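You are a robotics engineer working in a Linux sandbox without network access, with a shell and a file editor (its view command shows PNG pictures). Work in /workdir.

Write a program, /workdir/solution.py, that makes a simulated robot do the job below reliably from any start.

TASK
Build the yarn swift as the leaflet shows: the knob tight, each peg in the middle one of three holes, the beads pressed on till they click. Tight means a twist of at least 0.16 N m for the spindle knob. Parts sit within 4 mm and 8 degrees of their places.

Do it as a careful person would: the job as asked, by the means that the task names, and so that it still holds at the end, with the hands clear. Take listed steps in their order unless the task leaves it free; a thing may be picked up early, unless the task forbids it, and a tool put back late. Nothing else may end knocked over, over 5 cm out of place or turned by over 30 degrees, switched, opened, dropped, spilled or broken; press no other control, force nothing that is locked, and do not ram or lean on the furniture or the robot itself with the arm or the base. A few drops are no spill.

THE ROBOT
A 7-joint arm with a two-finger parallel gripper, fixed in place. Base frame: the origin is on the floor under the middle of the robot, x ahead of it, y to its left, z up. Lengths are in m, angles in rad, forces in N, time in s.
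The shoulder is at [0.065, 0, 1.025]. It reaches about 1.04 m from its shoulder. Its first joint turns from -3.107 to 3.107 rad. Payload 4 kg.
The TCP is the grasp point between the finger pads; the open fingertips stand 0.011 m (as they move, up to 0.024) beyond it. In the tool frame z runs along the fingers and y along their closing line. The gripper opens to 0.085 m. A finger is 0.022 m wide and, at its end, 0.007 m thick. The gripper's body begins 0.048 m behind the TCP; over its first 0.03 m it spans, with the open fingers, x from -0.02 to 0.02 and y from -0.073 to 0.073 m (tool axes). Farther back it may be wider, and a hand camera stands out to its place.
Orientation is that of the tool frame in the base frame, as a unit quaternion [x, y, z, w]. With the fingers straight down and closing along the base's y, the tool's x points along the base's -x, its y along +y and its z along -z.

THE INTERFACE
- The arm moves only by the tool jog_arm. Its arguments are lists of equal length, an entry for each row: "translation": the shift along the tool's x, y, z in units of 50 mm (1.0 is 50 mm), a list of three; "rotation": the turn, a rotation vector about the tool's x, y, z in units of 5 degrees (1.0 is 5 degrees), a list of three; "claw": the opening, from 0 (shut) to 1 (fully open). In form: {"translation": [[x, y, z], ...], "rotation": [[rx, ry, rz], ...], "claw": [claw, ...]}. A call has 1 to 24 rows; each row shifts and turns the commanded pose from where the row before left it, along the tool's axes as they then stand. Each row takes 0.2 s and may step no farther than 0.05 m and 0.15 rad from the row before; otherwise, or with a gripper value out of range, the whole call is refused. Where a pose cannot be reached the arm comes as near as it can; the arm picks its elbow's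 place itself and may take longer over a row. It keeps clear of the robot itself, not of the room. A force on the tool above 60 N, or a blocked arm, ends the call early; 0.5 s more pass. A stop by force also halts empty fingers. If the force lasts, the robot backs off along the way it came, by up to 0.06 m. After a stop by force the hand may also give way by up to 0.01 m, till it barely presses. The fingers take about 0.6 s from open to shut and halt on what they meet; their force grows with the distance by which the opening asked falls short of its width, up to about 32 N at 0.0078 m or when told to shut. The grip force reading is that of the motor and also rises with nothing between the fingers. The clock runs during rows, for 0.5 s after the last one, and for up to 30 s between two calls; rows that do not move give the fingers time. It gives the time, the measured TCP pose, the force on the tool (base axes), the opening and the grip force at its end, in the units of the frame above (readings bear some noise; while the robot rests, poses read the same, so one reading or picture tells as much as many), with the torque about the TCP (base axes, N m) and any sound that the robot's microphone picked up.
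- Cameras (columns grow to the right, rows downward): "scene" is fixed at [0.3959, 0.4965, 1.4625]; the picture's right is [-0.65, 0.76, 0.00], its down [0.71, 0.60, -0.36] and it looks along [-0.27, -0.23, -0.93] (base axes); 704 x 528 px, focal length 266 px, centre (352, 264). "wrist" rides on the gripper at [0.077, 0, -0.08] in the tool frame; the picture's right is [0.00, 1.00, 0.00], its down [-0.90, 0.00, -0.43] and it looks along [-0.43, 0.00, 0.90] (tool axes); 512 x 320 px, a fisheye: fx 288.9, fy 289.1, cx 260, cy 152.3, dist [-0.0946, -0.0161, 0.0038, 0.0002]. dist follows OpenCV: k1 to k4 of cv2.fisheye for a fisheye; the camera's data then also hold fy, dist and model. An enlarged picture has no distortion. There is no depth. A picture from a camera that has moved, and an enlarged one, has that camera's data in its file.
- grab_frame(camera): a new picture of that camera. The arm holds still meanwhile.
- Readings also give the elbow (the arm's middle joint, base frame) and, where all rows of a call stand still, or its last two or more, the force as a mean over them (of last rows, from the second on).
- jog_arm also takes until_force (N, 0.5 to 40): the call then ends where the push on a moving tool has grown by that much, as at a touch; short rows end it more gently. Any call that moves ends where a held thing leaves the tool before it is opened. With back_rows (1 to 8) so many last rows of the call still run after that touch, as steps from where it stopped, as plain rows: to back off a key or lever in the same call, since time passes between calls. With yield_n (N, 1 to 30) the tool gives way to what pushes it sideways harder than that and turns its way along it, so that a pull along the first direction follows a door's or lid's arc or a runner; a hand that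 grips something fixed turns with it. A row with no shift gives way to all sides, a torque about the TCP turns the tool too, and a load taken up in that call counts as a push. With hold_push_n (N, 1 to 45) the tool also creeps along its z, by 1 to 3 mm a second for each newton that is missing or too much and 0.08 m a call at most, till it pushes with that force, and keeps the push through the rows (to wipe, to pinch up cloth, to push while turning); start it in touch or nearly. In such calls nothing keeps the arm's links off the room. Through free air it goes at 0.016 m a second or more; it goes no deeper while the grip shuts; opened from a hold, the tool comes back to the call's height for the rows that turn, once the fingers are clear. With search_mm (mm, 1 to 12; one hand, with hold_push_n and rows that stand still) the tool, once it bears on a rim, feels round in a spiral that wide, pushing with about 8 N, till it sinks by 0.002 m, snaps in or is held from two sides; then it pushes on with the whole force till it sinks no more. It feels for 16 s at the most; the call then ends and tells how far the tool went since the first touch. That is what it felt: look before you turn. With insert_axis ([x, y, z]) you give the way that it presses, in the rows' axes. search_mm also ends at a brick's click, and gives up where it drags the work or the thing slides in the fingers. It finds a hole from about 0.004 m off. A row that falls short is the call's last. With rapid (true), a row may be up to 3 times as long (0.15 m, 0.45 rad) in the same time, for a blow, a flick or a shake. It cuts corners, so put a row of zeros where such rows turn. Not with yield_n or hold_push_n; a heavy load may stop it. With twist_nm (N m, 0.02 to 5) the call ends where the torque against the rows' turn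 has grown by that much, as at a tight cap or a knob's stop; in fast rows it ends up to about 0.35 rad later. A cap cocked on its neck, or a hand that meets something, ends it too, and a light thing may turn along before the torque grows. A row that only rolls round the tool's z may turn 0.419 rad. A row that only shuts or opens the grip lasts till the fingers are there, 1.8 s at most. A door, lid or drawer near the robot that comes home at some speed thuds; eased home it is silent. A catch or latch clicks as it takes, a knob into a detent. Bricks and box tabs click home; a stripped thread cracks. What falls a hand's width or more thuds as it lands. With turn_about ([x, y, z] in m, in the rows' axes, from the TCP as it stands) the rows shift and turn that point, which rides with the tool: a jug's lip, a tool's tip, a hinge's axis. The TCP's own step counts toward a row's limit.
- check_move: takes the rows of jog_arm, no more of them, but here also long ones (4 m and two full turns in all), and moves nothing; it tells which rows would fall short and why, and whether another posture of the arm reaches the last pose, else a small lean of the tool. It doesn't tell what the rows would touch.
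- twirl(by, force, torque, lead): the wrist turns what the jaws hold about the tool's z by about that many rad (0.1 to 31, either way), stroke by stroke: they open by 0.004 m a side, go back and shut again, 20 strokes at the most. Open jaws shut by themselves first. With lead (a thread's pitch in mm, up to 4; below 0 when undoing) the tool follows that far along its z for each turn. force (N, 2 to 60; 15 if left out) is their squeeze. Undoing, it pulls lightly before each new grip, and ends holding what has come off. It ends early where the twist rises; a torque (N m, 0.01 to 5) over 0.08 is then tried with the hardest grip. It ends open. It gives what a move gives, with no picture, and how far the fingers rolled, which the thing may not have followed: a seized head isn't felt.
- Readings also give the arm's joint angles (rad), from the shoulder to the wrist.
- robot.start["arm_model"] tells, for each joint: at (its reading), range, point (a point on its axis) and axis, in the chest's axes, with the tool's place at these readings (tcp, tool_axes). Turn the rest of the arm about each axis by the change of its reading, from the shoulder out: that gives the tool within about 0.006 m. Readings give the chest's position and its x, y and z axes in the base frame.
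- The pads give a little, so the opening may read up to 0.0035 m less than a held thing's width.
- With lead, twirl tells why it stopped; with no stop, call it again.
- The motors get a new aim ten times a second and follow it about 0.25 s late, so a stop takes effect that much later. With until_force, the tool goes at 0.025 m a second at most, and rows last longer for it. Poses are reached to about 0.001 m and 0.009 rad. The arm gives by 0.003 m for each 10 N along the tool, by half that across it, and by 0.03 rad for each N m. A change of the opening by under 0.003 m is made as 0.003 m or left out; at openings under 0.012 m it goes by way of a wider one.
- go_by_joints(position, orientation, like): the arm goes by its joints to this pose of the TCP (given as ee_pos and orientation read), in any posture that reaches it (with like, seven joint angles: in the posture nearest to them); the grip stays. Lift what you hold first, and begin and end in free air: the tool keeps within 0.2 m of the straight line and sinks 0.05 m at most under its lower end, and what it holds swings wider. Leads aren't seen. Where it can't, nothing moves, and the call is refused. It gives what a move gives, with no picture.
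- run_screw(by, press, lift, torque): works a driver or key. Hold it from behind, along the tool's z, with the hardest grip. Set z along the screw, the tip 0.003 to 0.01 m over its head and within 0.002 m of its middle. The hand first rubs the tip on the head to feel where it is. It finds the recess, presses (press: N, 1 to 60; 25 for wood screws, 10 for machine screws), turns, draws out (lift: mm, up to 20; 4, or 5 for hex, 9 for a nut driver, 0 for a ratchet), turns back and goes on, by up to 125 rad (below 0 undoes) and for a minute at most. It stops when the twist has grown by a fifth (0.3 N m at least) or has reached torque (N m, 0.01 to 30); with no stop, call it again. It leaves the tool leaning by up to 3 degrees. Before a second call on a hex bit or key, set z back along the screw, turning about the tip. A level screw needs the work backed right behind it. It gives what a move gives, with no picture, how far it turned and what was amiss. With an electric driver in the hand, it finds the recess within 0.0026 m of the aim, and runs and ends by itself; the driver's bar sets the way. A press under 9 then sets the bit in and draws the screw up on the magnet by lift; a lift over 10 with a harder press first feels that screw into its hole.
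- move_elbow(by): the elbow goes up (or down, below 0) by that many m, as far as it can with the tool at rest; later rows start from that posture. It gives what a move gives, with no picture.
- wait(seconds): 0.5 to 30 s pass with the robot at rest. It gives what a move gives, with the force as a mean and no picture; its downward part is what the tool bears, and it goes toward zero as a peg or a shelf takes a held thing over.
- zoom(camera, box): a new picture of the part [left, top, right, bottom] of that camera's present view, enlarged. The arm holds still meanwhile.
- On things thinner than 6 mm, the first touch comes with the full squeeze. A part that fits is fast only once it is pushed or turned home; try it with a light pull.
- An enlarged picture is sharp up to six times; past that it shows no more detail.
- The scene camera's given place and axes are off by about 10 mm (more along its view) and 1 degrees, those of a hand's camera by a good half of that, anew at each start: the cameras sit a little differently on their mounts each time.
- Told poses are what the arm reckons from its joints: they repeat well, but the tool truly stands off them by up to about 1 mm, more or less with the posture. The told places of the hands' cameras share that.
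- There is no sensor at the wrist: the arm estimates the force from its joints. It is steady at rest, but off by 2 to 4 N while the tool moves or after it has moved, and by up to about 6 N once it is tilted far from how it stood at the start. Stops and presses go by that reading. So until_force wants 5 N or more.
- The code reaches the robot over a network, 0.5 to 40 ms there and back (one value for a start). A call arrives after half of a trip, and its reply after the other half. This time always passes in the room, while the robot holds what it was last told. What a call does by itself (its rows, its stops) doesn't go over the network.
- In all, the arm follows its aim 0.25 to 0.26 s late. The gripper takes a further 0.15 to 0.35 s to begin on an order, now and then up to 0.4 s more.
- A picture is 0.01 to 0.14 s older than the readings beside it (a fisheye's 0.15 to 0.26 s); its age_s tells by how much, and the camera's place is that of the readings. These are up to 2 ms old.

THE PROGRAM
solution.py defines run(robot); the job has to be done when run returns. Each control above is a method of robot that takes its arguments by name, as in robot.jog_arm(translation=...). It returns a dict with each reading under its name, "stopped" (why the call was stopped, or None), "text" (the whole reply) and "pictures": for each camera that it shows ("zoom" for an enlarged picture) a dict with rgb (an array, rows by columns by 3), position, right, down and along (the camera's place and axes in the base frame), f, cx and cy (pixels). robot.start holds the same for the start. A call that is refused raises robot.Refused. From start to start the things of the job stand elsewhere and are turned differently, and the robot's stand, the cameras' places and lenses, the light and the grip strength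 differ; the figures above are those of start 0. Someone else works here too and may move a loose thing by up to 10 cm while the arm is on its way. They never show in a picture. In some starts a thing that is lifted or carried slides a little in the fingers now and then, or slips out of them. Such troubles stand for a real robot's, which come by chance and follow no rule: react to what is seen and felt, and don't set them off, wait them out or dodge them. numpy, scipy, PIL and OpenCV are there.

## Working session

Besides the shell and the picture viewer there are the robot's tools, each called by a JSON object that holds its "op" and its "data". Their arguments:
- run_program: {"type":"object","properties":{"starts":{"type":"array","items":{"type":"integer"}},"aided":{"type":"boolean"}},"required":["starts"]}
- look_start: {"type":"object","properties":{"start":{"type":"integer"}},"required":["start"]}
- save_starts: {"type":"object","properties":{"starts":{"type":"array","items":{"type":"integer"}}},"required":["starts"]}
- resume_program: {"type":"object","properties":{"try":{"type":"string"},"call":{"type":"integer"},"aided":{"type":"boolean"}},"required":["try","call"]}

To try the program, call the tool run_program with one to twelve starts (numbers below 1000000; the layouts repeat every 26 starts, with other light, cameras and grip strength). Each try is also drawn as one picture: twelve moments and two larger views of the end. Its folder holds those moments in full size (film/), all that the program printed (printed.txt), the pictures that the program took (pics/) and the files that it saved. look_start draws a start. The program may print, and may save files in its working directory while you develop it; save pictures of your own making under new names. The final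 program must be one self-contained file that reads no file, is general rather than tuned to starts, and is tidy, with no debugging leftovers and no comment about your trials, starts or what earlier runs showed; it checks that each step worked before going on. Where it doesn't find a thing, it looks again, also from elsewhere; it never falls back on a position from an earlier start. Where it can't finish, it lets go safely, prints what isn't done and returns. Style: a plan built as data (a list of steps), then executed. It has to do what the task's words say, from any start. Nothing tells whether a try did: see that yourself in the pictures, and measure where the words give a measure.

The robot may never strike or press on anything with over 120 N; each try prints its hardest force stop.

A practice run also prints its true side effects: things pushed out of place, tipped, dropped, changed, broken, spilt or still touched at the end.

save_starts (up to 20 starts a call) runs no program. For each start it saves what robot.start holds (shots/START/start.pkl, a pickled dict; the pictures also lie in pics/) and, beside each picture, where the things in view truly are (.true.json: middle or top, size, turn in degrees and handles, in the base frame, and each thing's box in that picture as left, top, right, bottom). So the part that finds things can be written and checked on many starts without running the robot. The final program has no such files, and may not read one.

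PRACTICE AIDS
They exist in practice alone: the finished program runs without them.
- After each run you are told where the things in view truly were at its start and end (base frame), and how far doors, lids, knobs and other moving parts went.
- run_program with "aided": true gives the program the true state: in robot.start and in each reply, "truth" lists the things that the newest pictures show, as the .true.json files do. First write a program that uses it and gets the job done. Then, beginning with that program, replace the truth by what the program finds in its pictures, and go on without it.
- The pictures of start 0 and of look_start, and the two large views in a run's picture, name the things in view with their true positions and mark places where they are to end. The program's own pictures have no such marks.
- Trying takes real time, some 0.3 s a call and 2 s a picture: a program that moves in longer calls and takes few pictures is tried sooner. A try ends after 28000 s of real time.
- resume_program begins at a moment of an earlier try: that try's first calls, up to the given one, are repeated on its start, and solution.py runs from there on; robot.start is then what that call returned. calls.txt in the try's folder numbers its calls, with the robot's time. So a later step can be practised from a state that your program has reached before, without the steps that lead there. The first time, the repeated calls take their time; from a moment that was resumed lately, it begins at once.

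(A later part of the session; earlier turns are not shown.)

```bash
cd /workdir; sed -n 346,690p dev/p6.py; cat dev/dbg.py
```

```text
        first = self.cross.yaw
        for _ in range(10 * (self.landmark()[0] is not BASE)):
            last = self.cross.yaw
            if not self.measure_swift(self.eye.wide()):
                self.find_swift()
                return np.pi
            if abs(wrap(self.cross.yaw - last)) < 0.3 * DEG:
                break
        return abs(wrap(self.cross.yaw - first))

    def find_swift(self):
        """Looks from high up for where the swift stands and how its arms lie."""
        for by in np.array([0, 40, -40]) * DEG:
            self.travel(within_reach(self.eye.tool_for(self.cross.p, bearing(self.cross.p) + by, 20 * DEG, 0.45)))
            view = self.eye.look(self.cross.p, 0.25)
            if self.measure_swift(view) or self.measure_swift(view, 0.11):
                return
        raise Lost("the swift is nowhere to be seen")

    def turn_cross(self, angle):
        """Takes the cross by an end and turns it."""
        hand, goal = self.hand, self.cross.yaw + angle
        arms = [arm for kind in ARMS for arm in self.scene.of(kind)]
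        hand.set_opening(CROSS.width * MM + FINGER_PLAY)
        for _ in range(3):
            self.travel(plan_turn(self.cross, wrap(goal - self.cross.yaw), self.scene.solids(*arms)) + 0.06 * UP)
            if self.watch_arms() < 2 * DEG:
                break
        angle = wrap(goal - self.cross.yaw)
        self.pinch(CROSS, plan_turn(self.cross, angle, self.scene.solids(*arms)), 0.06 * UP)
        turns = np.linspace(0, angle, 2 + int(abs(angle) / (1.5 * DEG)))[1:]
        hand.follow([about(self.cross.p, by) @ hand.aim for by in turns], still=3)
        self.move_swift(about(self.cross.p, angle))
        self.release(CROSS, TABLE)
        self.watch_arms()

    # Fitting

    def fitted(self, kind, end):
        return next(thing for step, thing in self.done.items() if step.kind is kind and step.end == end)

    def carrier(self, step):
        """The thing that takes this step's part, and where the part first meets it, in that thing's frame."""
        if step.end is None:
            return self.scene.of(BASE)[0], BASE.size[2] * MM * UP
        if step.kind is not PEG:
            return self.fitted(PEG, step.end), PEG.size[2] * MM * UP
        arm = self.scene.of(ARMS[step.end % 2])[0]
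        holes = [np.array([way * PEG_RADIUS, 0, arm.kind.size[2] * MM]) for way in (-1, 1)]
        return arm, max(holes, key=lambda hole: arm.pose.R @ hole @ heading(self.cross.yaw + step.end * np.pi / 2))

    def place(self, step):
        """The part's pose when it is home."""
        carrier, mouth = self.carrier(step)
        return upright(carrier.pose.out(mouth) - step.depth * MM * UP, self.cross.yaw + (step.kind is DARK_ARM) * np.pi / 2)

    def seat(self, step, hold):
        """The cost of getting the part home in this hold, and its pose there, turned to suit."""
        if not workable(hold):
            return np.inf, None
        place, carrier = self.place(step), self.carrier(step)[0]
        beside = [thing for thing in self.scene.things if thing is carrier or thing.fitted and
                  (thing.kind in ARMS or norm(flat(thing.pose.p - place.p)) < 0.02)]
        return plan_seat(step.kind, hold, place, step.depth * MM + 0.004, self.scene.solids(*beside),
                         square=step.end is not None, shun=self.jammed)

    def fetch(self, step):
        if not any(base.fitted or norm(base.pose.p - self.planned.p) < 0.015 for base in self.scene.of(BASE)):
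            self.make_room(step)
        if self.scene.held and (self.scene.held.kind is not step.kind or self.seat(step, self.hold)[1] is None):
            self.put_aside()
        if self.scene.held:
            return
        astray = wrap(self.planned.yaw - self.cross.yaw, np.pi / 2)
        if self.crossed() and abs(astray) > 15 * DEG and not self.tried:
            self.tried.append(self.hand.pose.R)
            self.turn_cross(astray)
        thing, costs = self.find(step.kind), {}

        def use(hold):
            if hold.p.tobytes() not in costs:
                costs[hold.p.tobytes()] = min(self.seat(step, hold)[0], 100)
            return costs[hold.p.tobytes()]

        if step.kind is KNOB and not plan_pick(thing, KNOB.leans, self.obstacles(thing)):
            self.take(thing, ANY_LEAN)
            self.put_aside()
        self.take(thing, step.kind.leans, use)
        if self.seat(step, self.hold)[1] is None:
            self.put_aside()
            self.take(thing, step.kind.leans, use)

    def measure_hold(self, view):
        """Finds how the part sits in the fingers, where it may have slid or tipped."""
        kind, part = self.scene.held.kind, self.part
        give = (5, 2, 3, 1, 1 if kind in (BEAD, KNOB) else 5, 8 if kind is KNOB else 2 * (kind.period > 0))
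        best = view.match(kind, part, 0.006, give=give, axes=part.R)
        pinch = Pose(self.hand.pose.out([0, 0, fingertip(self.hand.width) - 0.006]), part.R)
        for tip, drop in ((0, 0), (0, 6), (12, 0), (-12, 0), (25, 0), (-25, 0)):
            if best.quality > 0.6:
                break
            start = pinch @ Pose(-drop * MM * UP, turn([0, tip * DEG, 0])) @ pinch.inverse() @ part
            match = view.match(kind, start, 0.014, give=give, axes=part.R)
            best = match if match.quality > best.quality + 0.08 else best
        if best.quality < 0.35:
            self.put_aside()
            raise Trouble(f"the {kind.name} doesn't sit well in the fingers")
        rise = best.pose.p[2] - part.p[2]
        self.hold = self.hand.pose.inverse() @ (best.pose + -rise * (abs(rise) < HEIGHT_BLUR) * UP)

    def measure_carrier(self, view, carrier):
        """Finds exactly where a fitted thing is, and with it the rest."""
        kind = PEG_TOP if carrier.kind is PEG else carrier.kind
        turns = kind.period > 0
        match = max((view.match(kind, carrier.pose, reach, self.hiding(carrier), give=(5, 5, 0, 0, 0, 4 * turns))
                     for reach in (0.004, 0.012)), key=lambda match: match.quality)
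        if match.quality < 0.4 + 15 * norm(match.pose.p - carrier.pose.p):
            self.inspect()
            raise Trouble("the swift isn't where it was")
        if carrier.kind is BASE:
            self.move_swift(Pose(match.pose.p - self.cross.p))
        elif turns:
            self.move_swift(match.pose @ carrier.pose.inverse())
        carrier.pose = match.pose

    def stand_by(self, step):
        """Holds the part beside its place, where the camera sees both. Gives the part's pose when it is home."""
        kind, seat = step.kind, self.seat(step, self.hold)[1]
        if seat is None:
            raise Trouble(f"the {kind.name}'s place is out of reach")
        mouth = seat.p + step.depth * MM * UP + 0.008 * heading(np.arange(8) * np.pi / 4)
        aside = 0.03 + kind.size[1] / 2 * MM
        stands = []
        for rank, way in enumerate([-seat.R[:, 0], seat.R[:, 1], -seat.R[:, 1], seat.R[:, 0]]):
            part = seat + ((step.depth + 20) * MM * UP + aside * way)
            tool = part @ self.hold.inverse()
            shown = self.eye.foresee(tool).shows(mouth, others=Thing(kind, part).solids()).mean()
            clearance = room(self.scene.solids(), [tool], self.balls())[0]
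            stands.append((0.1 * rank - 2 * shown + 200 * overreach(tool) + 200 * max(0, 0.012 - clearance), tool))
        self.travel(min(stands, key=lambda stand: stand[0])[1])
        return seat

    def aim(self, step):
        """Sees the held part and its place in one picture, and sets the part just over it. Gives its seat."""
        kind = step.kind
        for _ in range(3):
            yaw = self.stand_by(step).yaw - self.cross.yaw
            if step.end is None and kind is not DARK_ARM or self.watch_arms() < 3 * DEG:
                break
        carrier, mouth = self.carrier(step)
        ends = [self.part.p, self.part.out(kind.size[2] * MM * UP)]
        view = self.eye.look([carrier.pose.out(mouth), *ends], 0.07 if step.end is None else 0.04)
        self.measure_hold(view)
        if kind is DARK_ARM:
            self.measure_carrier(view, self.scene.of(PALE_ARM)[0])
        self.measure_carrier(view, carrier)
        seat = upright(self.place(step).p, self.cross.yaw + yaw)
        over = (seat + (step.depth + 4) * MM * UP) @ self.hold.inverse()
        self.hand.line(over + 0.008 * UP, 0.012)
        self.hand.settle(over, self.hold.p)
        return seat

    def back_out(self, step, seat, why):
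        """Lifts the held part off its place again and gives up this attempt."""
        self.hand.shift(max(0.0, seat.p[2] + (step.depth + 12) * MM - self.part.p[2]) * UP, 0.002)
        raise Trouble(f"the {step.kind.name} {why}")

    def insert(self, step, seat, beyond=0.001, home=0.004):
        """Lowers the part till it is within home of its seat.

        One that bears on the spindle is felt round for its way, unless it is a ring that may yet go on at another yaw.
        """
        hand, gap = self.hand, self.lower(seat, beyond)
        for push, width in SEARCHES if step.end is None and (step.kind.period or len(self.jammed) > 2) else []:
            if gap > home:
                hand.follow([], still=4, hold_push_n=push, search_mm=width, insert_axis=(-UP @ hand.pose.R).tolist())
                hand.aim = hand.pose
                gap = self.lower(seat, beyond)
        if gap > home:
            self.jammed.append(seat.yaw)
            self.back_out(step, seat, "doesn't go on")

    def set_on_cross(self, step, seat):
        """Brings the part to its seat without a drop or a load, either of which can shake pegs out of the cross."""
        self.insert(step, seat, beyond=-0.5 * MM)
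        for _ in range(3):
            short = seat.p[2] + 0.5 * MM - self.part.p[2]
            if abs(short) > 0.6 * MM:
                self.hand.shift(short * UP, 0.001, still=2)
        self.measure_swift(self.eye.wide())
        if norm(flat(self.place(step).p - self.part.p)) > 0.005:
            self.back_out(step, seat, "has gone past its place")

    def press_on(self, step):
        """Presses a bead home with the shut fingertips; a hard press aims inward, or the base would tip."""
        hand, bead = self.hand, self.fitted(BEAD, step.end)
        self.open_wide()
        for _ in range(3):
            planned = upright(bead.pose.p, self.cross.yaw)
            tool = plan_press(planned, self.scene.solids(bead))
            self.travel(tool + 0.03 * UP)
            if self.watch_arms() < 3 * DEG:
                break
        self.measure_carrier(self.eye.look([bead.pose.p, bead.top], 0.03), bead)
        tool = tool + (bead.pose.p - planned.p)
        hand.set_opening(0)
        hand.line(tool + 0.008 * UP, 0.008)
        hand.settle(tool + 0.003 * UP)
        over, unloaded, inward = hand.aim, hand.force[2], heading(self.cross.yaw + (step.end + 2) * np.pi / 2)
        hand.heard = ""
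        while not hand.heard and hand.force[2] < unloaded + HARDEST_PRESS and hand.pose.p[2] > tool.p[2] - 0.014:
            if not hand.shift(0.002 * (0.4 * (hand.force[2] > unloaded + 13) * inward - UP), still=2):
                break
        clicked = bool(hand.heard) and hand.pose.p[2] > tool.p[2] - 0.014
        hand.line(over, 0.001)
        hand.line(tool + 0.03 * UP, 0.008)
        if not clicked:
            raise Trouble("the bead doesn't click")
        return bead

    def twirl(self, by, torque):
        """Turns the knob; gives the angle and whether the twist has reached torque."""
        hand = self.hand
        hand.holding = 0.0
        hand.note(self.robot.twirl(by=by, force=15, torque=torque, lead=float(np.sign(by))))
        hand.aim = hand.pose
        return abs(hand.reply.get("fingers rolled", 0.0)), "rose to the torque" in (hand.reply["stopped"] or "")

    def screw_on(self, step, seat):
        self.insert(step, seat, home=0.0095)
        rolled = 0.0
        for _ in range(8):
            angle, tight = self.twirl(20, KNOB_TWIST)
            rolled += angle
            if tight and rolled > KNOB_TURNS * 2 * np.pi:
                return
            if tight:
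                rolled -= self.twirl(-rolled - np.pi, 2 * KNOB_TWIST)[0]
        raise Lost("the knob doesn't get tight")

    def fit(self, step):
        self.fetch(step)
        seat = self.aim(step)
        step.finish(self, step, seat)
        seat = upright(self.place(step).p, seat.yaw)
        thing = self.let_go(seat, seat.p[2] + step.depth * MM)
        thing.fitted = self.scene.of(BASE)[0].fitted = True
        self.watch_arms()
        if not self.sees(thing):
            self.scene.forget(thing)
            raise Trouble(f"the {step.kind.name} isn't in its place")
        return thing

    def sees(self, thing):
        """Whether a fitted part sits in its place, as seen from here or else from other sides."""
        kind = thing.kind
        for by in (None, 0, 50, -50):
            if by is not None:
                yaw = bearing(thing.top) + by * DEG
                self.travel(within_reach(self.eye.tool_for(thing.top, yaw, 35 * DEG, 0.24, (0, -0.05))))
                self.watch_arms()
            if len(self.eye.foresee(self.hand.pose).outline(kind, thing.pose, self.hiding(thing))[0]) < kind.telling:
                continue
            view = self.eye.look([thing.pose.p, thing.top], min(0.1, kind.size[0] / 2 * MM + 0.02))
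            match = view.match(kind, thing.pose, 0.005, self.hiding(thing), give=(3, 3, 5, 1, 1, 8 * (kind.period > 0)),
                               yaws=np.array([0, 12, -12] if kind is KNOB else [0]) * DEG)
            blur = HEIGHT_BLUR + 0.03 * norm(view.camera.p - thing.top)
            if match.quality > 0.5 and abs(match.pose.p[2] - thing.pose.p[2]) < blur:
                return True
        return False

    def inspect(self, step=None):
        """Looks the swift over; the steps whose parts have come off its arms are to be done again."""
        self.find_swift()
        ends = {thing: earlier.end for earlier, thing in self.done.items() if earlier.end is not None}
        capped = [end for thing, end in ends.items() if thing.kind is BEAD]
        gone = [thing for thing, end in ends.items() if not (thing.kind is PEG and end in capped or self.sees(thing))]
        for thing in gone:
            self.scene.forget(thing)
        self.done = {earlier: thing for earlier, thing in self.done.items() if thing not in gone}
        if gone:
            raise Trouble("come off: " + ", ".join(thing.kind.name for thing in gone))

    def withdraw(self, step=None):
        """Puts down what the fingers hold and takes the hand up and away from the work."""
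        if self.scene.held and self.hand.holding:
            self.put_aside()
        self.scene.held = None
        away = at_height(SHOULDER + 0.42 * heading(self.table_bearing), TABLE + 0.32)
        self.travel(Pose(away, attitude(self.table_bearing, 10 * DEG)))

    def give_up(self):
        try:
            self.withdraw()
        except (Trouble, self.robot.Refused):
            self.hand.set_opening(self.hand.width + FINGER_PLAY)


def solids_of(things):
    return [solid for thing in things for solid in thing.solids()]


def fitting(title, kind, depth, finish, end=None):
    return Step(title, Builder.fit, kind, depth, end, finish)


PLAN = [
    Step("find the table", Builder.find_table),
    Step("calibrate the hand camera", Builder.calibrate),
    Step("find the parts", Builder.find_parts),
    Step("make room round the base", Builder.make_room),
    fitting("ball bearing on the spindle", BEARING, 66, Builder.insert),
    fitting("thrust washer on the bearing", WASHER, 55, Builder.insert),
    fitting("pale arm, notch up", PALE_ARM, 46, Builder.insert),
    fitting("dark arm across it, notch down", DARK_ARM, 46, Builder.insert),
    fitting("brass collar on the arms", COLLAR, 24, Builder.insert),
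    fitting("knob, screwed tight", KNOB, 11.5, Builder.screw_on),
    *[fitting(f"peg {end + 1} in its middle hole", PEG, 17.2, Builder.set_on_cross, end) for end in range(4)],
    Step("check the pegs", Builder.inspect),
    *[fitting(f"disc {end + 1} over its peg", DISC, 83.8, Builder.set_on_cross, end) for end in range(4)],
    *[step for end in range(4) for step in (
        fitting(f"bead {end + 1} on its peg", BEAD, 8, Builder.set_on_cross, end),
        Step(f"bead {end + 1} pressed till it clicks", Builder.press_on, end=end))],
    Step("check the discs and beads", Builder.inspect),
    Step("hand clear", Builder.withdraw),
]


def run(robot):
    builder, failures = Builder(robot), Counter()
    while to_do := [step for step in PLAN if step not in builder.done]:
        step = to_do[0]
        try:
            builder.attempt(step)
        except (Trouble, robot.Refused) as trouble:
            print(f"{step.title}: {trouble}")
            failures[step] += 1
            if isinstance(trouble, Lost) or failures[step] >= ATTEMPTS:
                print("Not done: " + "; ".join(later.title for later in PLAN[:-1] if later not in builder.done))
                return builder.give_up()
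    print("The yarn swift is built.")

# ---- dev only
import pickle as _pk, os as _os
np.set_printoptions(precision=2, suppress=True, linewidth=170)
_LOG = {'n': 0, 'verbose': False}
_m = View.match
def _match(self, kind, pose, reach, others=(), give=(5,5,0,0,0,0), yaws=(0,), axes=np.eye(3)):
    r = _m(self, kind, pose, reach, others, give, yaws, axes)
    if not hasattr(self, 'no'):
        _LOG['n'] += 1; self.no = _LOG['n']; self.calls = []; self.over = self.rgb.copy()
    pl = lambda q: (q.p, q.R)
    self.calls.append(dict(kind=kind.name, pose=pl(pose), reach=reach, others=[(pl(s.pose), s.half, s.round) for s in others], give=give, yaws=yaws, axes=axes, out=pl(r.pose), q=r.quality))
    if _LOG.get('save', True):
        P, _ = self.outline(kind, r.pose, others)
        for u in (self.pixels(r.pose.out(P)) if len(P) else []):
            cv2.circle(self.over, tuple(np.round(u).astype(int).tolist()), 1, (255, 0, 255) if r.quality > .5 else (255, 255, 0), -1)
        im = self.over.copy(); cv2.putText(im, str(self.no), (4, 20), 0, .7, (0, 255, 0), 2)
        cv2.imwrite('v%03d.jpg' % self.no, im[..., ::-1])
        _pk.dump(dict(picture={k: v for k, v in self.picture.items() if k != 'rgb'}, png=cv2.imencode('.png', self.rgb)[1], camera=pl(self.camera), fingers=self.fingers, calls=self.calls), open('v%03d.pkl' % self.no, 'wb'))
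    if not _LOG.get('quiet'):
        print('   v%d %s q%.2f n%d at' % (self.no, kind.name, r.quality, r.count), (r.pose.p - TABLE*UP) / MM, 'd', (r.pose.p - pose.p) / MM, 'rot', Rotation.from_matrix(r.pose.R @ pose.R.T).as_rotvec() / DEG)
    return r
View.match = _match
_n = Hand.note
def _note(self, reply):
    ok = _n(self, reply)
    extra = {k: v for k, v in reply.items() if k not in ('truth','pictures','text','stopped','time_s','ee_pos','orientation','ft_force','moment','width','grip_force','joint angles','elbow','chest position','chest axes','arm_model','mean force','stops so far') and not k.startswith(('joints allow','stopped in','taken','hardest press'))}
    if _LOG['verbose'] or not ok or extra:
        print('   t%.1f' % reply['time_s'], (self.pose.p - TABLE*UP) / MM, 'F', self.force, 'w%.1f' % (self.width / MM), 'el', (np.array(reply['elbow'])*1000).astype(int), 'q', np.round(reply['joint angles'], 1), (reply['stopped'] or '')[:70], extra or '')
    return ok
Hand.note = _note
def tru(robot, name, r=None):
    return [t for t in (r or robot.start)['truth'] if t['name'] == name]
def report(robot, *names):
    T = robot.grab_frame(camera='scene')['truth']
    for t in T:
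        if t['name'] in names: print('   TRUE', t['name'], t['centre'], t['foot_top_z'], 'yaw', t['yaw'], 'tilt', t['tilt'])
_TRUTH = []
_n2 = Hand.note
def _note2(self, reply):
    for t in reply.get('truth', []) or []:
        _TRUTH[:] = [u for u in _TRUTH if not (u['name'] == t['name'] and norm(np.subtract(u['centre'], t['centre'])) < .005)] + [t]
    return _n2(self, reply)
Hand.note = _note2
_co = Builder.attempt
def _carry(self, step):
    print('== %s  t=%.0f' % (step.title, self.hand.reply['time_s']))
    _save(self)
    r = _co(self, step)
    if step.action is Builder.calibrate:
        print('   mount', self.eye.mount.p / MM, turn_between(np.eye(3), self.eye.mount.R) / MM)
    if step.action in (Builder.find_parts, Builder.make_room):
        for t in self.scene.things: print('   THING', t.kind.name, t.pose.p / MM, '%.1f' % (t.pose.yaw / DEG))
        _pk.dump([(t.kind.name, t.pose.p, t.pose.R) for t in self.scene.things], open('things_%s.pkl' % step.action.__name__, 'wb'))
    if step.title == _LOG.get('until'): raise Lost('dev stop')
    return r
Builder.attempt = _carry
_run = run
def run(robot):
    import sys, traceback, io
    class Tee:
        def __init__(s): s.f = open('log.txt', 'w')
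        def write(s, x): s.f.write(x); s.f.flush()
        def flush(s): pass
    out, sys.stdout = sys.stdout, Tee()
    try: _run(robot)
    except Exception: traceback.print_exc(file=sys.stdout)
    sys.stdout = out
    L = open('log.txt').read().splitlines()
    print('\n'.join([l[:150] for l in L if not l.startswith(('  ', '==', 'Not done'))][-8:]))
_lg = Builder.let_go
def _let_go(self, pose, clear_of):
    k = self.scene.held.kind
    T = [t for t in self.hand.reply.get('truth', []) or _LAST if t['name'] == k.name]
    if T and k in (PEG, DISC, BEAD):
        t = min(T, key=lambda t: norm(np.subtract(t['centre'], self.part.p)))
        print('   DROP', k.name, 'true z', t['centre'][2], 'tilt', t['tilt'], 'est %.1f' % ((self.part.p[2] - pose.p[2]) / MM), [u['tilt'] for u in (self.hand.reply.get('truth', []) or _LAST) if 'arm' in u['name']])
    return _lg(self, pose, clear_of)
Builder.let_go = _let_go
_LAST = []
_tk = Eye.wide
def _wide(self):
    self.hand.rest()
    r = self.hand.robot.grab_frame(camera="wrist")
    _LAST[:] = r.get('truth', []) or []
    return self.taken(r["pictures"]["wrist"])
Eye.wide = _wide

def _save(b):
    pl = lambda q: q and (q.p, q.R)
    T = b.scene.things; ix = lambda t: next((i for i, u in enumerate(T) if u is t), None)
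    _pk.dump(dict(mount=pl(b.eye.mount), axes=pl(b.eye.axes), lens={k: v for k, v in b.eye.lens.items() if k != 'rgb'},
                  things=[(t.kind.name, pl(t.pose), t.fitted) for t in T], held=ix(b.scene.held), hold=pl(b.hold),
                  leaflet=[(pl(s.pose), s.half) for s in b.scene.leaflet], table=np.packbits(b.scene.table), bearing=b.table_bearing,
                  planned=pl(b.planned), cross=pl(b.cross), done={s.title: ix(t) for s, t in b.done.items()},
                  opening=b.hand.opening, holding=b.hand.holding, aim=pl(b.hand.aim)), open('state_%04d.pkl' % round(b.hand.reply['time_s']), 'wb'))
_bi = Builder.__init__
def _init(b, robot):
    if 'state' not in _LOG: return _bi(b, robot)
    d = _pk.load(open(_LOG['state'], 'rb')); P = lambda q: q and Pose(*q)
    robot.start['pictures'] = robot.grab_frame(camera='wrist')['pictures']
    _bi(b, robot)
    b.eye.mount, b.eye.axes = P(d['mount']), P(d['axes'])
    K = {k.name: k for k in KINDS}
    T = b.scene.things = [Thing(K[n], P(p), f) for n, p, f in d['things']]
    b.scene.held = None if d['held'] is None else T[d['held']]
    b.scene.leaflet = [Solid(P(p), h) for p, h in d['leaflet']]
    b.scene.table = np.unpackbits(d['table'])[:b.scene.table.size].reshape(b.scene.table.shape) > 0
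    b.table_bearing, b.planned, b.cross, b.hold = d['bearing'], P(d['planned']), P(d['cross']), P(d['hold'])
    b.done = {s: (None if d['done'][s.title] is None else T[d['done'][s.title]]) for s in PLAN if s.title in d['done']}
    b.hand.opening, b.hand.holding, b.hand.aim = d['opening'], d['holding'], P(d['aim'])
    if 'hook' in _LOG: _LOG['hook'](b)
Builder.__init__ = _init

_fe = Builder.fetch
def _fetch(b, step):
    _fe(b, step)
    if not _LOG.get('drops'): return
    if 'rng' not in _LOG:
        rng = _LOG['rng'] = np.random.default_rng(int(abs(b.eye.mount.p[0]) * 1e7) + _LOG['drops'])
        F = [s for s in PLAN if s.action is Builder.fit]
        pools = [[s for s in F if s.kind is PEG], [s for s in F if s.kind is BEAD], [s for s in F if s.kind not in (PEG, BEAD)]]
        _LOG['todrop'] = [p[rng.integers(len(p))] for p in pools]
    if step in _LOG['todrop']:
        _LOG['todrop'].remove(step); rng = _LOG['rng']; h = b.hand
        small = step.kind not in (PEG, BEAD)
        rise = rng.uniform(.0, .03 if step.kind in ARMS else .1)
        h.shift((rise + .06 * (step.kind is PEG)) * UP, .01)
        ang = rng.uniform(0, 2 * np.pi); tilt = (rng.uniform(0, 6) if small else rng.uniform(10, 35)) * DEG * (step.kind not in ARMS)
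        sh = rng.uniform(0, .05 if step.kind is PEG else .01) * heading(rng.uniform(0, 2 * np.pi))
        h.line(within_reach(Pose(h.aim.p + sh, turn(tilt * heading(ang)) @ h.aim.R)), .01)
        print('DEV drop', step.title, 'from', (b.part.p - TABLE * UP) / MM, 'tilt %.0f' % (tilt / DEG))
        h.set_opening(h.width + .02); h.rest(2); h.set_opening(0)
        T = b.robot.grab_frame(camera='scene').get('truth', [])
        for t in T:
            if t['name'] == step.kind.name and (t['tilt'] > 5 or step.kind.count == 1): print('DEV   landed', t['centre'], 'tilt', t['tilt'], 'yaw', t['yaw'])
        raise Trouble('dev slip')
Builder.fetch = _fetch
```

```bash
cd /workdir; ls -d runs/047*; cat dev/st.sh; for s in 0 10; do echo "#### $s"; grep -v '^   ' runs/047_start$s/log.txt | cut -c1-160 | tail -40; done
```

```text
runs/047_start0
runs/047_start1
runs/047_start10
runs/047_start11
runs/047_start12
runs/047_start2
runs/047_start3
runs/047_start4
runs/047_start6
runs/047_start7
runs/047_start8
runs/047_start9
#!/bin/bash
# usage: st.sh RUN  -> short story of each start
cd /workdir; for d in runs/$1_start*; do echo "#### $d: $(grep '^==' $d/log.txt | tail -1)"; grep -v '^  \|^==\|^Not done' $d/log.txt | cut -c1-130 | uniq -c | head -${2:-12}; grep -c "out of reach\|blocked\|leant" $d/log.txt | sed 's/^/   reach-or-block lines: /'; done
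#### 0
== peg 3 in its middle hole  t=960
== peg 4 in its middle hole  t=1000
== check the pegs  t=1082
== disc 1 over its peg  t=1104
== disc 2 over its peg  t=1161
== disc 3 over its peg  t=1214
== disc 4 over its peg  t=1262
DEV drop disc 4 over its peg from [286.29 613.67 110.27] tilt 4
DEV   landed [0.311, 0.587, 0.745] tilt 180 yaw 25.0
disc 4 over its peg: dev slip
== disc 4 over its peg  t=1290
== bead 1 on its peg  t=1370
DEV drop bead 1 on its peg from [143.89 610.54  66.92] tilt 33
DEV   landed [0.166, 0.606, 0.751] tilt 88 yaw -89.0
bead 1 on its peg: dev slip
== bead 1 on its peg  t=1401
== bead 1 pressed till it clicks  t=1454
== bead 2 on its peg  t=1476
== bead 2 pressed till it clicks  t=1518
== bead 3 on its peg  t=1554
== bead 3 pressed till it clicks  t=1596
== bead 4 on its peg  t=1623
== bead 4 pressed till it clicks  t=1677
== check the discs and beads  t=1705
check the discs and beads: the hand doesn't get to its place
== check the discs and beads  t=1734
check the discs and beads: the hand doesn't get to its place
== check the discs and beads  t=1746
check the discs and beads: the hand doesn't get to its place
== check the discs and beads  t=1760
check the discs and beads: the hand doesn't get to its place
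== check the discs and beads  t=1773
check the discs and beads: the hand doesn't get to its place
== check the discs and beads  t=1786
check the discs and beads: the hand doesn't get to its place
== check the discs and beads  t=1799
check the discs and beads: the hand doesn't get to its place
== check the discs and beads  t=1812
check the discs and beads: the hand doesn't get to its place
Not done: check the discs and beads
#### 10
== peg 4 in its middle hole  t=859
== check the pegs  t=917
== disc 1 over its peg  t=939
== disc 2 over its peg  t=993
== disc 3 over its peg  t=1050
== disc 4 over its peg  t=1103
DEV drop disc 4 over its peg from [-103.53  655.3   121.77] tilt 5
DEV   landed [-0.142, 0.683, 0.745] tilt 180 yaw -28.0
disc 4 over its peg: dev slip
== disc 4 over its peg  t=1131
== bead 1 on its peg  t=1191
== bead 1 pressed till it clicks  t=1234
== bead 2 on its peg  t=1265
== bead 2 pressed till it clicks  t=1310
== bead 3 on its peg  t=1345
bead 3 on its peg: the fingers missed the peg bead
== bead 3 on its peg  t=1371
bead 3 on its peg: the peg bead has been moved
== bead 3 on its peg  t=1382
DEV drop bead 3 on its peg from [ 22.06 631.45  87.53] tilt 17
bead 3 on its peg: dev slip
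== bead 3 on its peg  t=1409
== bead 3 pressed till it clicks  t=1472
== bead 4 on its peg  t=1498
bead 4 on its peg: the peg bead doesn't go on
== bead 4 on its peg  t=1556
bead 4 on its peg: the hand doesn't get to its place
== bead 4 on its peg  t=1570
bead 4 on its peg: the hand doesn't get to its place
== bead 4 on its peg  t=1580
bead 4 on its peg: the peg bead doesn't go on
== bead 4 on its peg  t=1608
bead 4 on its peg: the peg bead doesn't go on
== bead 4 on its peg  t=1623
bead 4 on its peg: the hand doesn't get to its place
== bead 4 on its peg  t=1636
bead 4 on its peg: the peg bead doesn't go on
== bead 4 on its peg  t=1658
bead 4 on its peg: the hand doesn't get to its place
Not done: bead 4 on its peg; bead 4 pressed till it clicks; check the discs and beads
```

```bash
cd /workdir; awk '/== bead 4 pressed/{f=1} f' runs/047_start0/log.txt | cut -c1-330 | sed -n 20,70p
```

```text
   t1696.6 [362.6 360.4 202.3] F [-1.3 -2.4  3.6] w0.0 el [ 171   89 1421] q [ 0.7  0.3  0.   1.9  2.7 -0.7 -2. ]  
   t1697.7 [362.5 360.2 201.6] F [-1.3 -1.5  4.9] w0.0 el [ 171   89 1421] q [ 0.7  0.3  0.   1.9  2.7 -0.7 -2. ]  
   t1698.8 [362.9 359.9 201.1] F [-1.2 -1.7  6.7] w0.0 el [ 172   89 1420] q [ 0.7  0.3  0.   1.9  2.7 -0.7 -2. ]  
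   t1700.0 [363.4 360.5 200. ] F [-1.3 -1.7  7.9] w0.0 el [ 172   89 1419] q [ 0.7  0.3  0.   1.9  2.7 -0.7 -2. ]  {'heard': 'snap'}
   t1703.5 [362.8 359.7 209.1] F [-0.9 -2.2  2.1] w0.0 el [ 167   87 1422] q [ 0.7  0.3  0.   1.9  2.7 -0.8 -2. ]  
   t1704.8 [361.9 360.1 236.6] F [ 0.3 -0.2 -1.9] w0.0 el [ 156   78 1427] q [ 0.7  0.3  0.   1.8  2.8 -0.8 -2. ]  
== check the discs and beads  t=1705
   t1705.8 [364.9 403.8 270.7] F [-0.9 -2.8 -0.2] w0.0 el [ 144   93 1426] q [ 0.9  0.3  0.1  1.7  2.8 -0.9 -2.4]  
   t1706.7 [363.7 449.3 307. ] F [ 1.9 -0.5 -0.1] w0.0 el [ 126  124 1421] q [ 1.1  0.3  0.3  1.5  2.9 -1.  -2.7]  
   t1707.7 [359.  494.8 342.9] F [ 2.  -0.9 -1. ] w0.0 el [ 100  170 1407] q [ 1.4  0.4  0.6  1.3  2.8 -1.1 -2.9]  
   t1708.8 [358.6 494.8 342.8] F [ 2.8  0.  -1.5] w0.0 el [  98  169 1408] q [ 1.4  0.4  0.6  1.3  2.8 -1.1 -2.9]  
   v205 cross q0.67 n326 at [361.8  499.35  62.  ] d [1.08 0.16 0.  ] rot [ 0.    0.   -0.12]
   t1709.9 [358.6 494.8 342.8] F [ 2.9  0.2 -1.5] w0.0 el [  98  169 1408] q [ 1.4  0.4  0.6  1.3  2.8 -1.1 -2.9]  
   v206 yarn rest disc q0.96 n46 at [500.6  500.69  84.25] d [-1.36 -0.2   0.25] rot [-0.23  0.02 -0.  ]
   t1711.1 [358.6 494.8 342.8] F [ 2.8  0.1 -1.5] w0.0 el [  98  169 1408] q [ 1.4  0.4  0.6  1.3  2.8 -1.1 -2.9]  
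   v207 yarn rest disc q0.97 n38 at [360.54 637.99  85.12] d [-0.29 -0.76  1.12] rot [-0.24 -0.1   0.  ]
   t1712.3 [358.6 494.8 342.8] F [ 2.9  0.2 -1.5] w0.0 el [  98  169 1408] q [ 1.4  0.4  0.6  1.3  2.8 -1.1 -2.9]  
   v208 yarn rest disc q1.00 n42 at [222.8  497.39  85.32] d [0.22 0.07 1.32] rot [-0.07 -0.09  0.  ]
   t1713.3 [354.7 446.7 309.6] F [ 1.7 -0.8  1.3] w0.0 el [  66  136 1423] q [ 1.6  0.3  0.8  1.6  2.8 -0.9 -2.8]  
   t1714.3 [347.3 399.5 276.4] F [ 4.  -1.7  2. ] w0.0 el [  52   99 1434] q [ 1.7  0.2  0.9  1.9  2.7 -0.6 -2.8]  
   t1715.2 [336.5 354.1 242.7] F [ 1.2 -1.5  0.3] w0.0 el [  44   69 1440] q [ 1.9  0.2  1.1  2.2  2.6 -0.4 -2.6]  
   t1717.6 [322.  310.7 209.3] F [ 0.9 -1.5  1.9] w0.0 el [  45   52 1442] q [ 2.   0.1  1.3  2.4  2.1 -0.2 -2. ]  
   t1718.7 [322.4 310.9 209.4] F [ 0.9 -1.5  1.9] w0.0 el [  45   52 1442] q [ 2.   0.1  1.3  2.4  2.1 -0.2 -2. ]  
   v209 cross q0.86 n241 at [361.39 499.69  62.  ] d [-0.41  0.34  0.  ] rot [ 0.   0.  -0.1]
   t1719.8 [322.4 310.9 209.4] F [ 1.  -1.5  1.9] w0.0 el [  45   52 1442] q [ 2.   0.1  1.3  2.4  2.1 -0.2 -2. ]  
   v210 yarn rest disc q0.94 n36 at [362.02 359.05  84.67] d [ 0.27 -0.22  0.67] rot [ 0.29  1.01 -0.  ]
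   t1721.4 [359.4 347.4 237.4] F [ 0.8 -0.8  0.3] w0.0 el [  41   85 1436] q [ 1.9  0.2  1.2  2.2  2.3 -0.3 -2.3]  
   t1722.2 [359.1 348.6 238.5] F [ 2.6 -0.8  0.9] w0.0 el [  41   85 1436] q [ 1.9  0.2  1.2  2.2  2.3 -0.3 -2.3]  {'out of reach, approached as far as the arm can': "row 1 (row 1: the arm would meet the robot's body; short by 0.028 m and 0.0 rad)"}
   t1722.9 [359.1 348.5 238.4] F [ 2.6 -0.8  0.9] w0.0 el [  42   86 1437] q [ 1.9  0.2  1.2  2.2  2.3 -0.3 -2.3]  {'out of reach, approached as far as the arm can': "row 1 (row 1: the arm would meet the robot's body; short by 0.043 m and 0.0 rad)"}
   t1723.8 [362.7 351.3 240.9] F [ 1.5 -1.5  0.8] w0.0 el [  42   90 1435] q [ 1.9  0.2  1.2  2.2  2.3 -0.4 -2.3]  {'out of reach, approached as far as the arm can': "row 2 (row 2: the arm would meet the robot's body; short by 0.004 m and 0.0 rad)"}
   t1724.7 [362.6 351.3 240.9] F [ 1.6 -1.4  0.9] w0.0 el [  42   89 1436] q [ 1.9  0.2  1.2  2.2  2.3 -0.4 -2.3]  
   t1725.5 [362.6 351.3 240.9] F [ 1.6 -1.7  0.8] w0.0 el [  42   89 1436] q [ 1.9  0.2  1.2  2.2  2.3 -0.4 -2.3]  {'out of reach, approached as far as the arm can': "row 1 (row 1: the arm would meet the robot's body; short by 0.005 m and 0.0 rad)"}
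   t1726.2 [362.6 351.3 240.9] F [ 1.7 -1.8  0.8] w0.0 el [  42   89 1436] q [ 1.9  0.2  1.2  2.2  2.3 -0.4 -2.3]  
   t1726.9 [362.6 351.3 240.9] F [ 1.5 -1.5  0.9] w0.0 el [  42   89 1436] q [ 1.9  0.2  1.2  2.2  2.3 -0.4 -2.3]  {'out of reach, approached as far as the arm can': "row 1 (row 1: the arm would meet the robot's body; short by 0.005 m and 0.0 rad)"}
   t1727.6 [362.6 351.3 240.9] F [ 1.6 -1.6  0.8] w0.0 el [  42   89 1436] q [ 1.9  0.2  1.2  2.2  2.3 -0.4 -2.3]  
   t1728.4 [362.6 351.3 240.9] F [ 1.6 -1.5  0.8] w0.0 el [  42   89 1436] q [ 1.9  0.2  1.2  2.2  2.3 -0.4 -2.3]  {'out of reach, approached as far as the arm can': "row 1 (row 1: the arm would meet the robot's body; short by 0.005 m and 0.0 rad)"}
   t1729.1 [362.6 351.3 240.9] F [ 1.6 -1.6  0.9] w0.0 el [  42   89 1436] q [ 1.9  0.2  1.2  2.2  2.3 -0.4 -2.3]  
   t1729.8 [362.6 351.3 240.9] F [ 1.7 -1.6  0.8] w0.0 el [  42   89 1436] q [ 1.9  0.2  1.2  2.2  2.3 -0.4 -2.3]  {'out of reach, approached as far as the arm can': "row 1 (row 1: the arm would meet the robot's body; short by 0.005 m and 0.0 rad)"}
   t1730.5 [362.6 351.3 240.9] F [ 1.6 -1.6  0.8] w0.0 el [  42   89 1436] q [ 1.9  0.2  1.2  2.2  2.3 -0.4 -2.3]  
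   t1731.3 [362.6 351.3 240.9] F [ 1.5 -1.5  0.7] w0.0 el [  42   89 1436] q [ 1.9  0.2  1.2  2.2  2.3 -0.4 -2.3]  {'out of reach, approached as far as the arm can': "row 1 (row 1: the arm would meet the robot's body; short by 0.005 m and 0.0 rad)"}
   t1732.0 [362.6 351.3 240.9] F [ 1.6 -1.6  0.8] w0.0 el [  42   89 1436] q [ 1.9  0.2  1.2  2.2  2.3 -0.4 -2.3]  
   t1732.7 [362.6 351.3 240.9] F [ 1.5 -1.7  0.9] w0.0 el [  42   89 1436] q [ 1.9  0.2  1.2  2.2  2.3 -0.4 -2.3]  {'out of reach, approached as far as the arm can': "row 1 (row 1: the arm would meet the robot's body; short by 0.005 m and 0.0 rad)"}
   t1733.5 [362.6 351.3 240.9] F [ 1.4 -1.5  0.9] w0.0 el [  42   89 1436] q [ 1.9  0.2  1.2  2.2  2.3 -0.4 -2.3]  
check the discs and beads: the hand doesn't get to its place
== check the discs and beads  t=1734
   t1734.2 [362.6 351.3 240.9] F [ 1.6 -1.6  0.9] w0.0 el [  42   89 1436] q [ 1.9  0.2  1.2  2.2  2.3 -0.4 -2.3]  {'out of reach, approached as far as the arm can': "row 1 (row 1: the arm would meet the robot's body; short by 0.025 m and 0.052 rad)"}
   t1734.9 [362.6 351.3 240.9] F [ 1.6 -1.5  0.9] w0.0 el [  42   89 1436] q [ 1.9  0.2  1.2  2.2  2.3 -0.4 -2.3]  {'out of reach, approached as far as the arm can': "row 1 (row 1: the arm would meet the robot's body; short by 0.037 m and 0.07 rad)"}
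   t1735.7 [362.6 351.3 240.9] F [ 1.6 -1.6  1. ] w0.0 el [  42   89 1436] q [ 1.9  0.2  1.2  2.2  2.3 -0.4 -2.3]  {'out of reach, approached as far as the arm can': "row 1 (row 1: the arm would meet the robot's body; short by 0.042 m and 0.07 rad)"}
   t1736.4 [362.6 351.3 240.9] F [ 1.7 -1.6  0.9] w0.0 el [  42   89 1436] q [ 1.9  0.2  1.2  2.2  2.3 -0.4 -2.3]  {'out of reach, approached as far as the arm can': "row 1 (row 1: the arm would meet the robot's body; short by 0.044 m and 0.07 rad)"}
   t1737.1 [362.6 351.3 240.9] F [ 1.5 -1.5  0.9] w0.0 el [  42   89 1436] q [ 1.9  0.2  1.2  2.2  2.3 -0.4 -2.3]  {'out of reach, approached as far as the arm can': "row 1 (row 1: the arm would meet the robot's body; short by 0.005 m and 0.0 rad)"}
   t1737.8 [362.6 351.3 240.9] F [ 1.4 -1.6  0.7] w0.0 el [  42   89 1436] q [ 1.9  0.2  1.2  2.2  2.3 -0.4 -2.3]  {'out of reach, approached as far as the arm can': "row 1 (row 1: the arm would meet the robot's body; short by 0.005 m and 0.0 rad)"}
```

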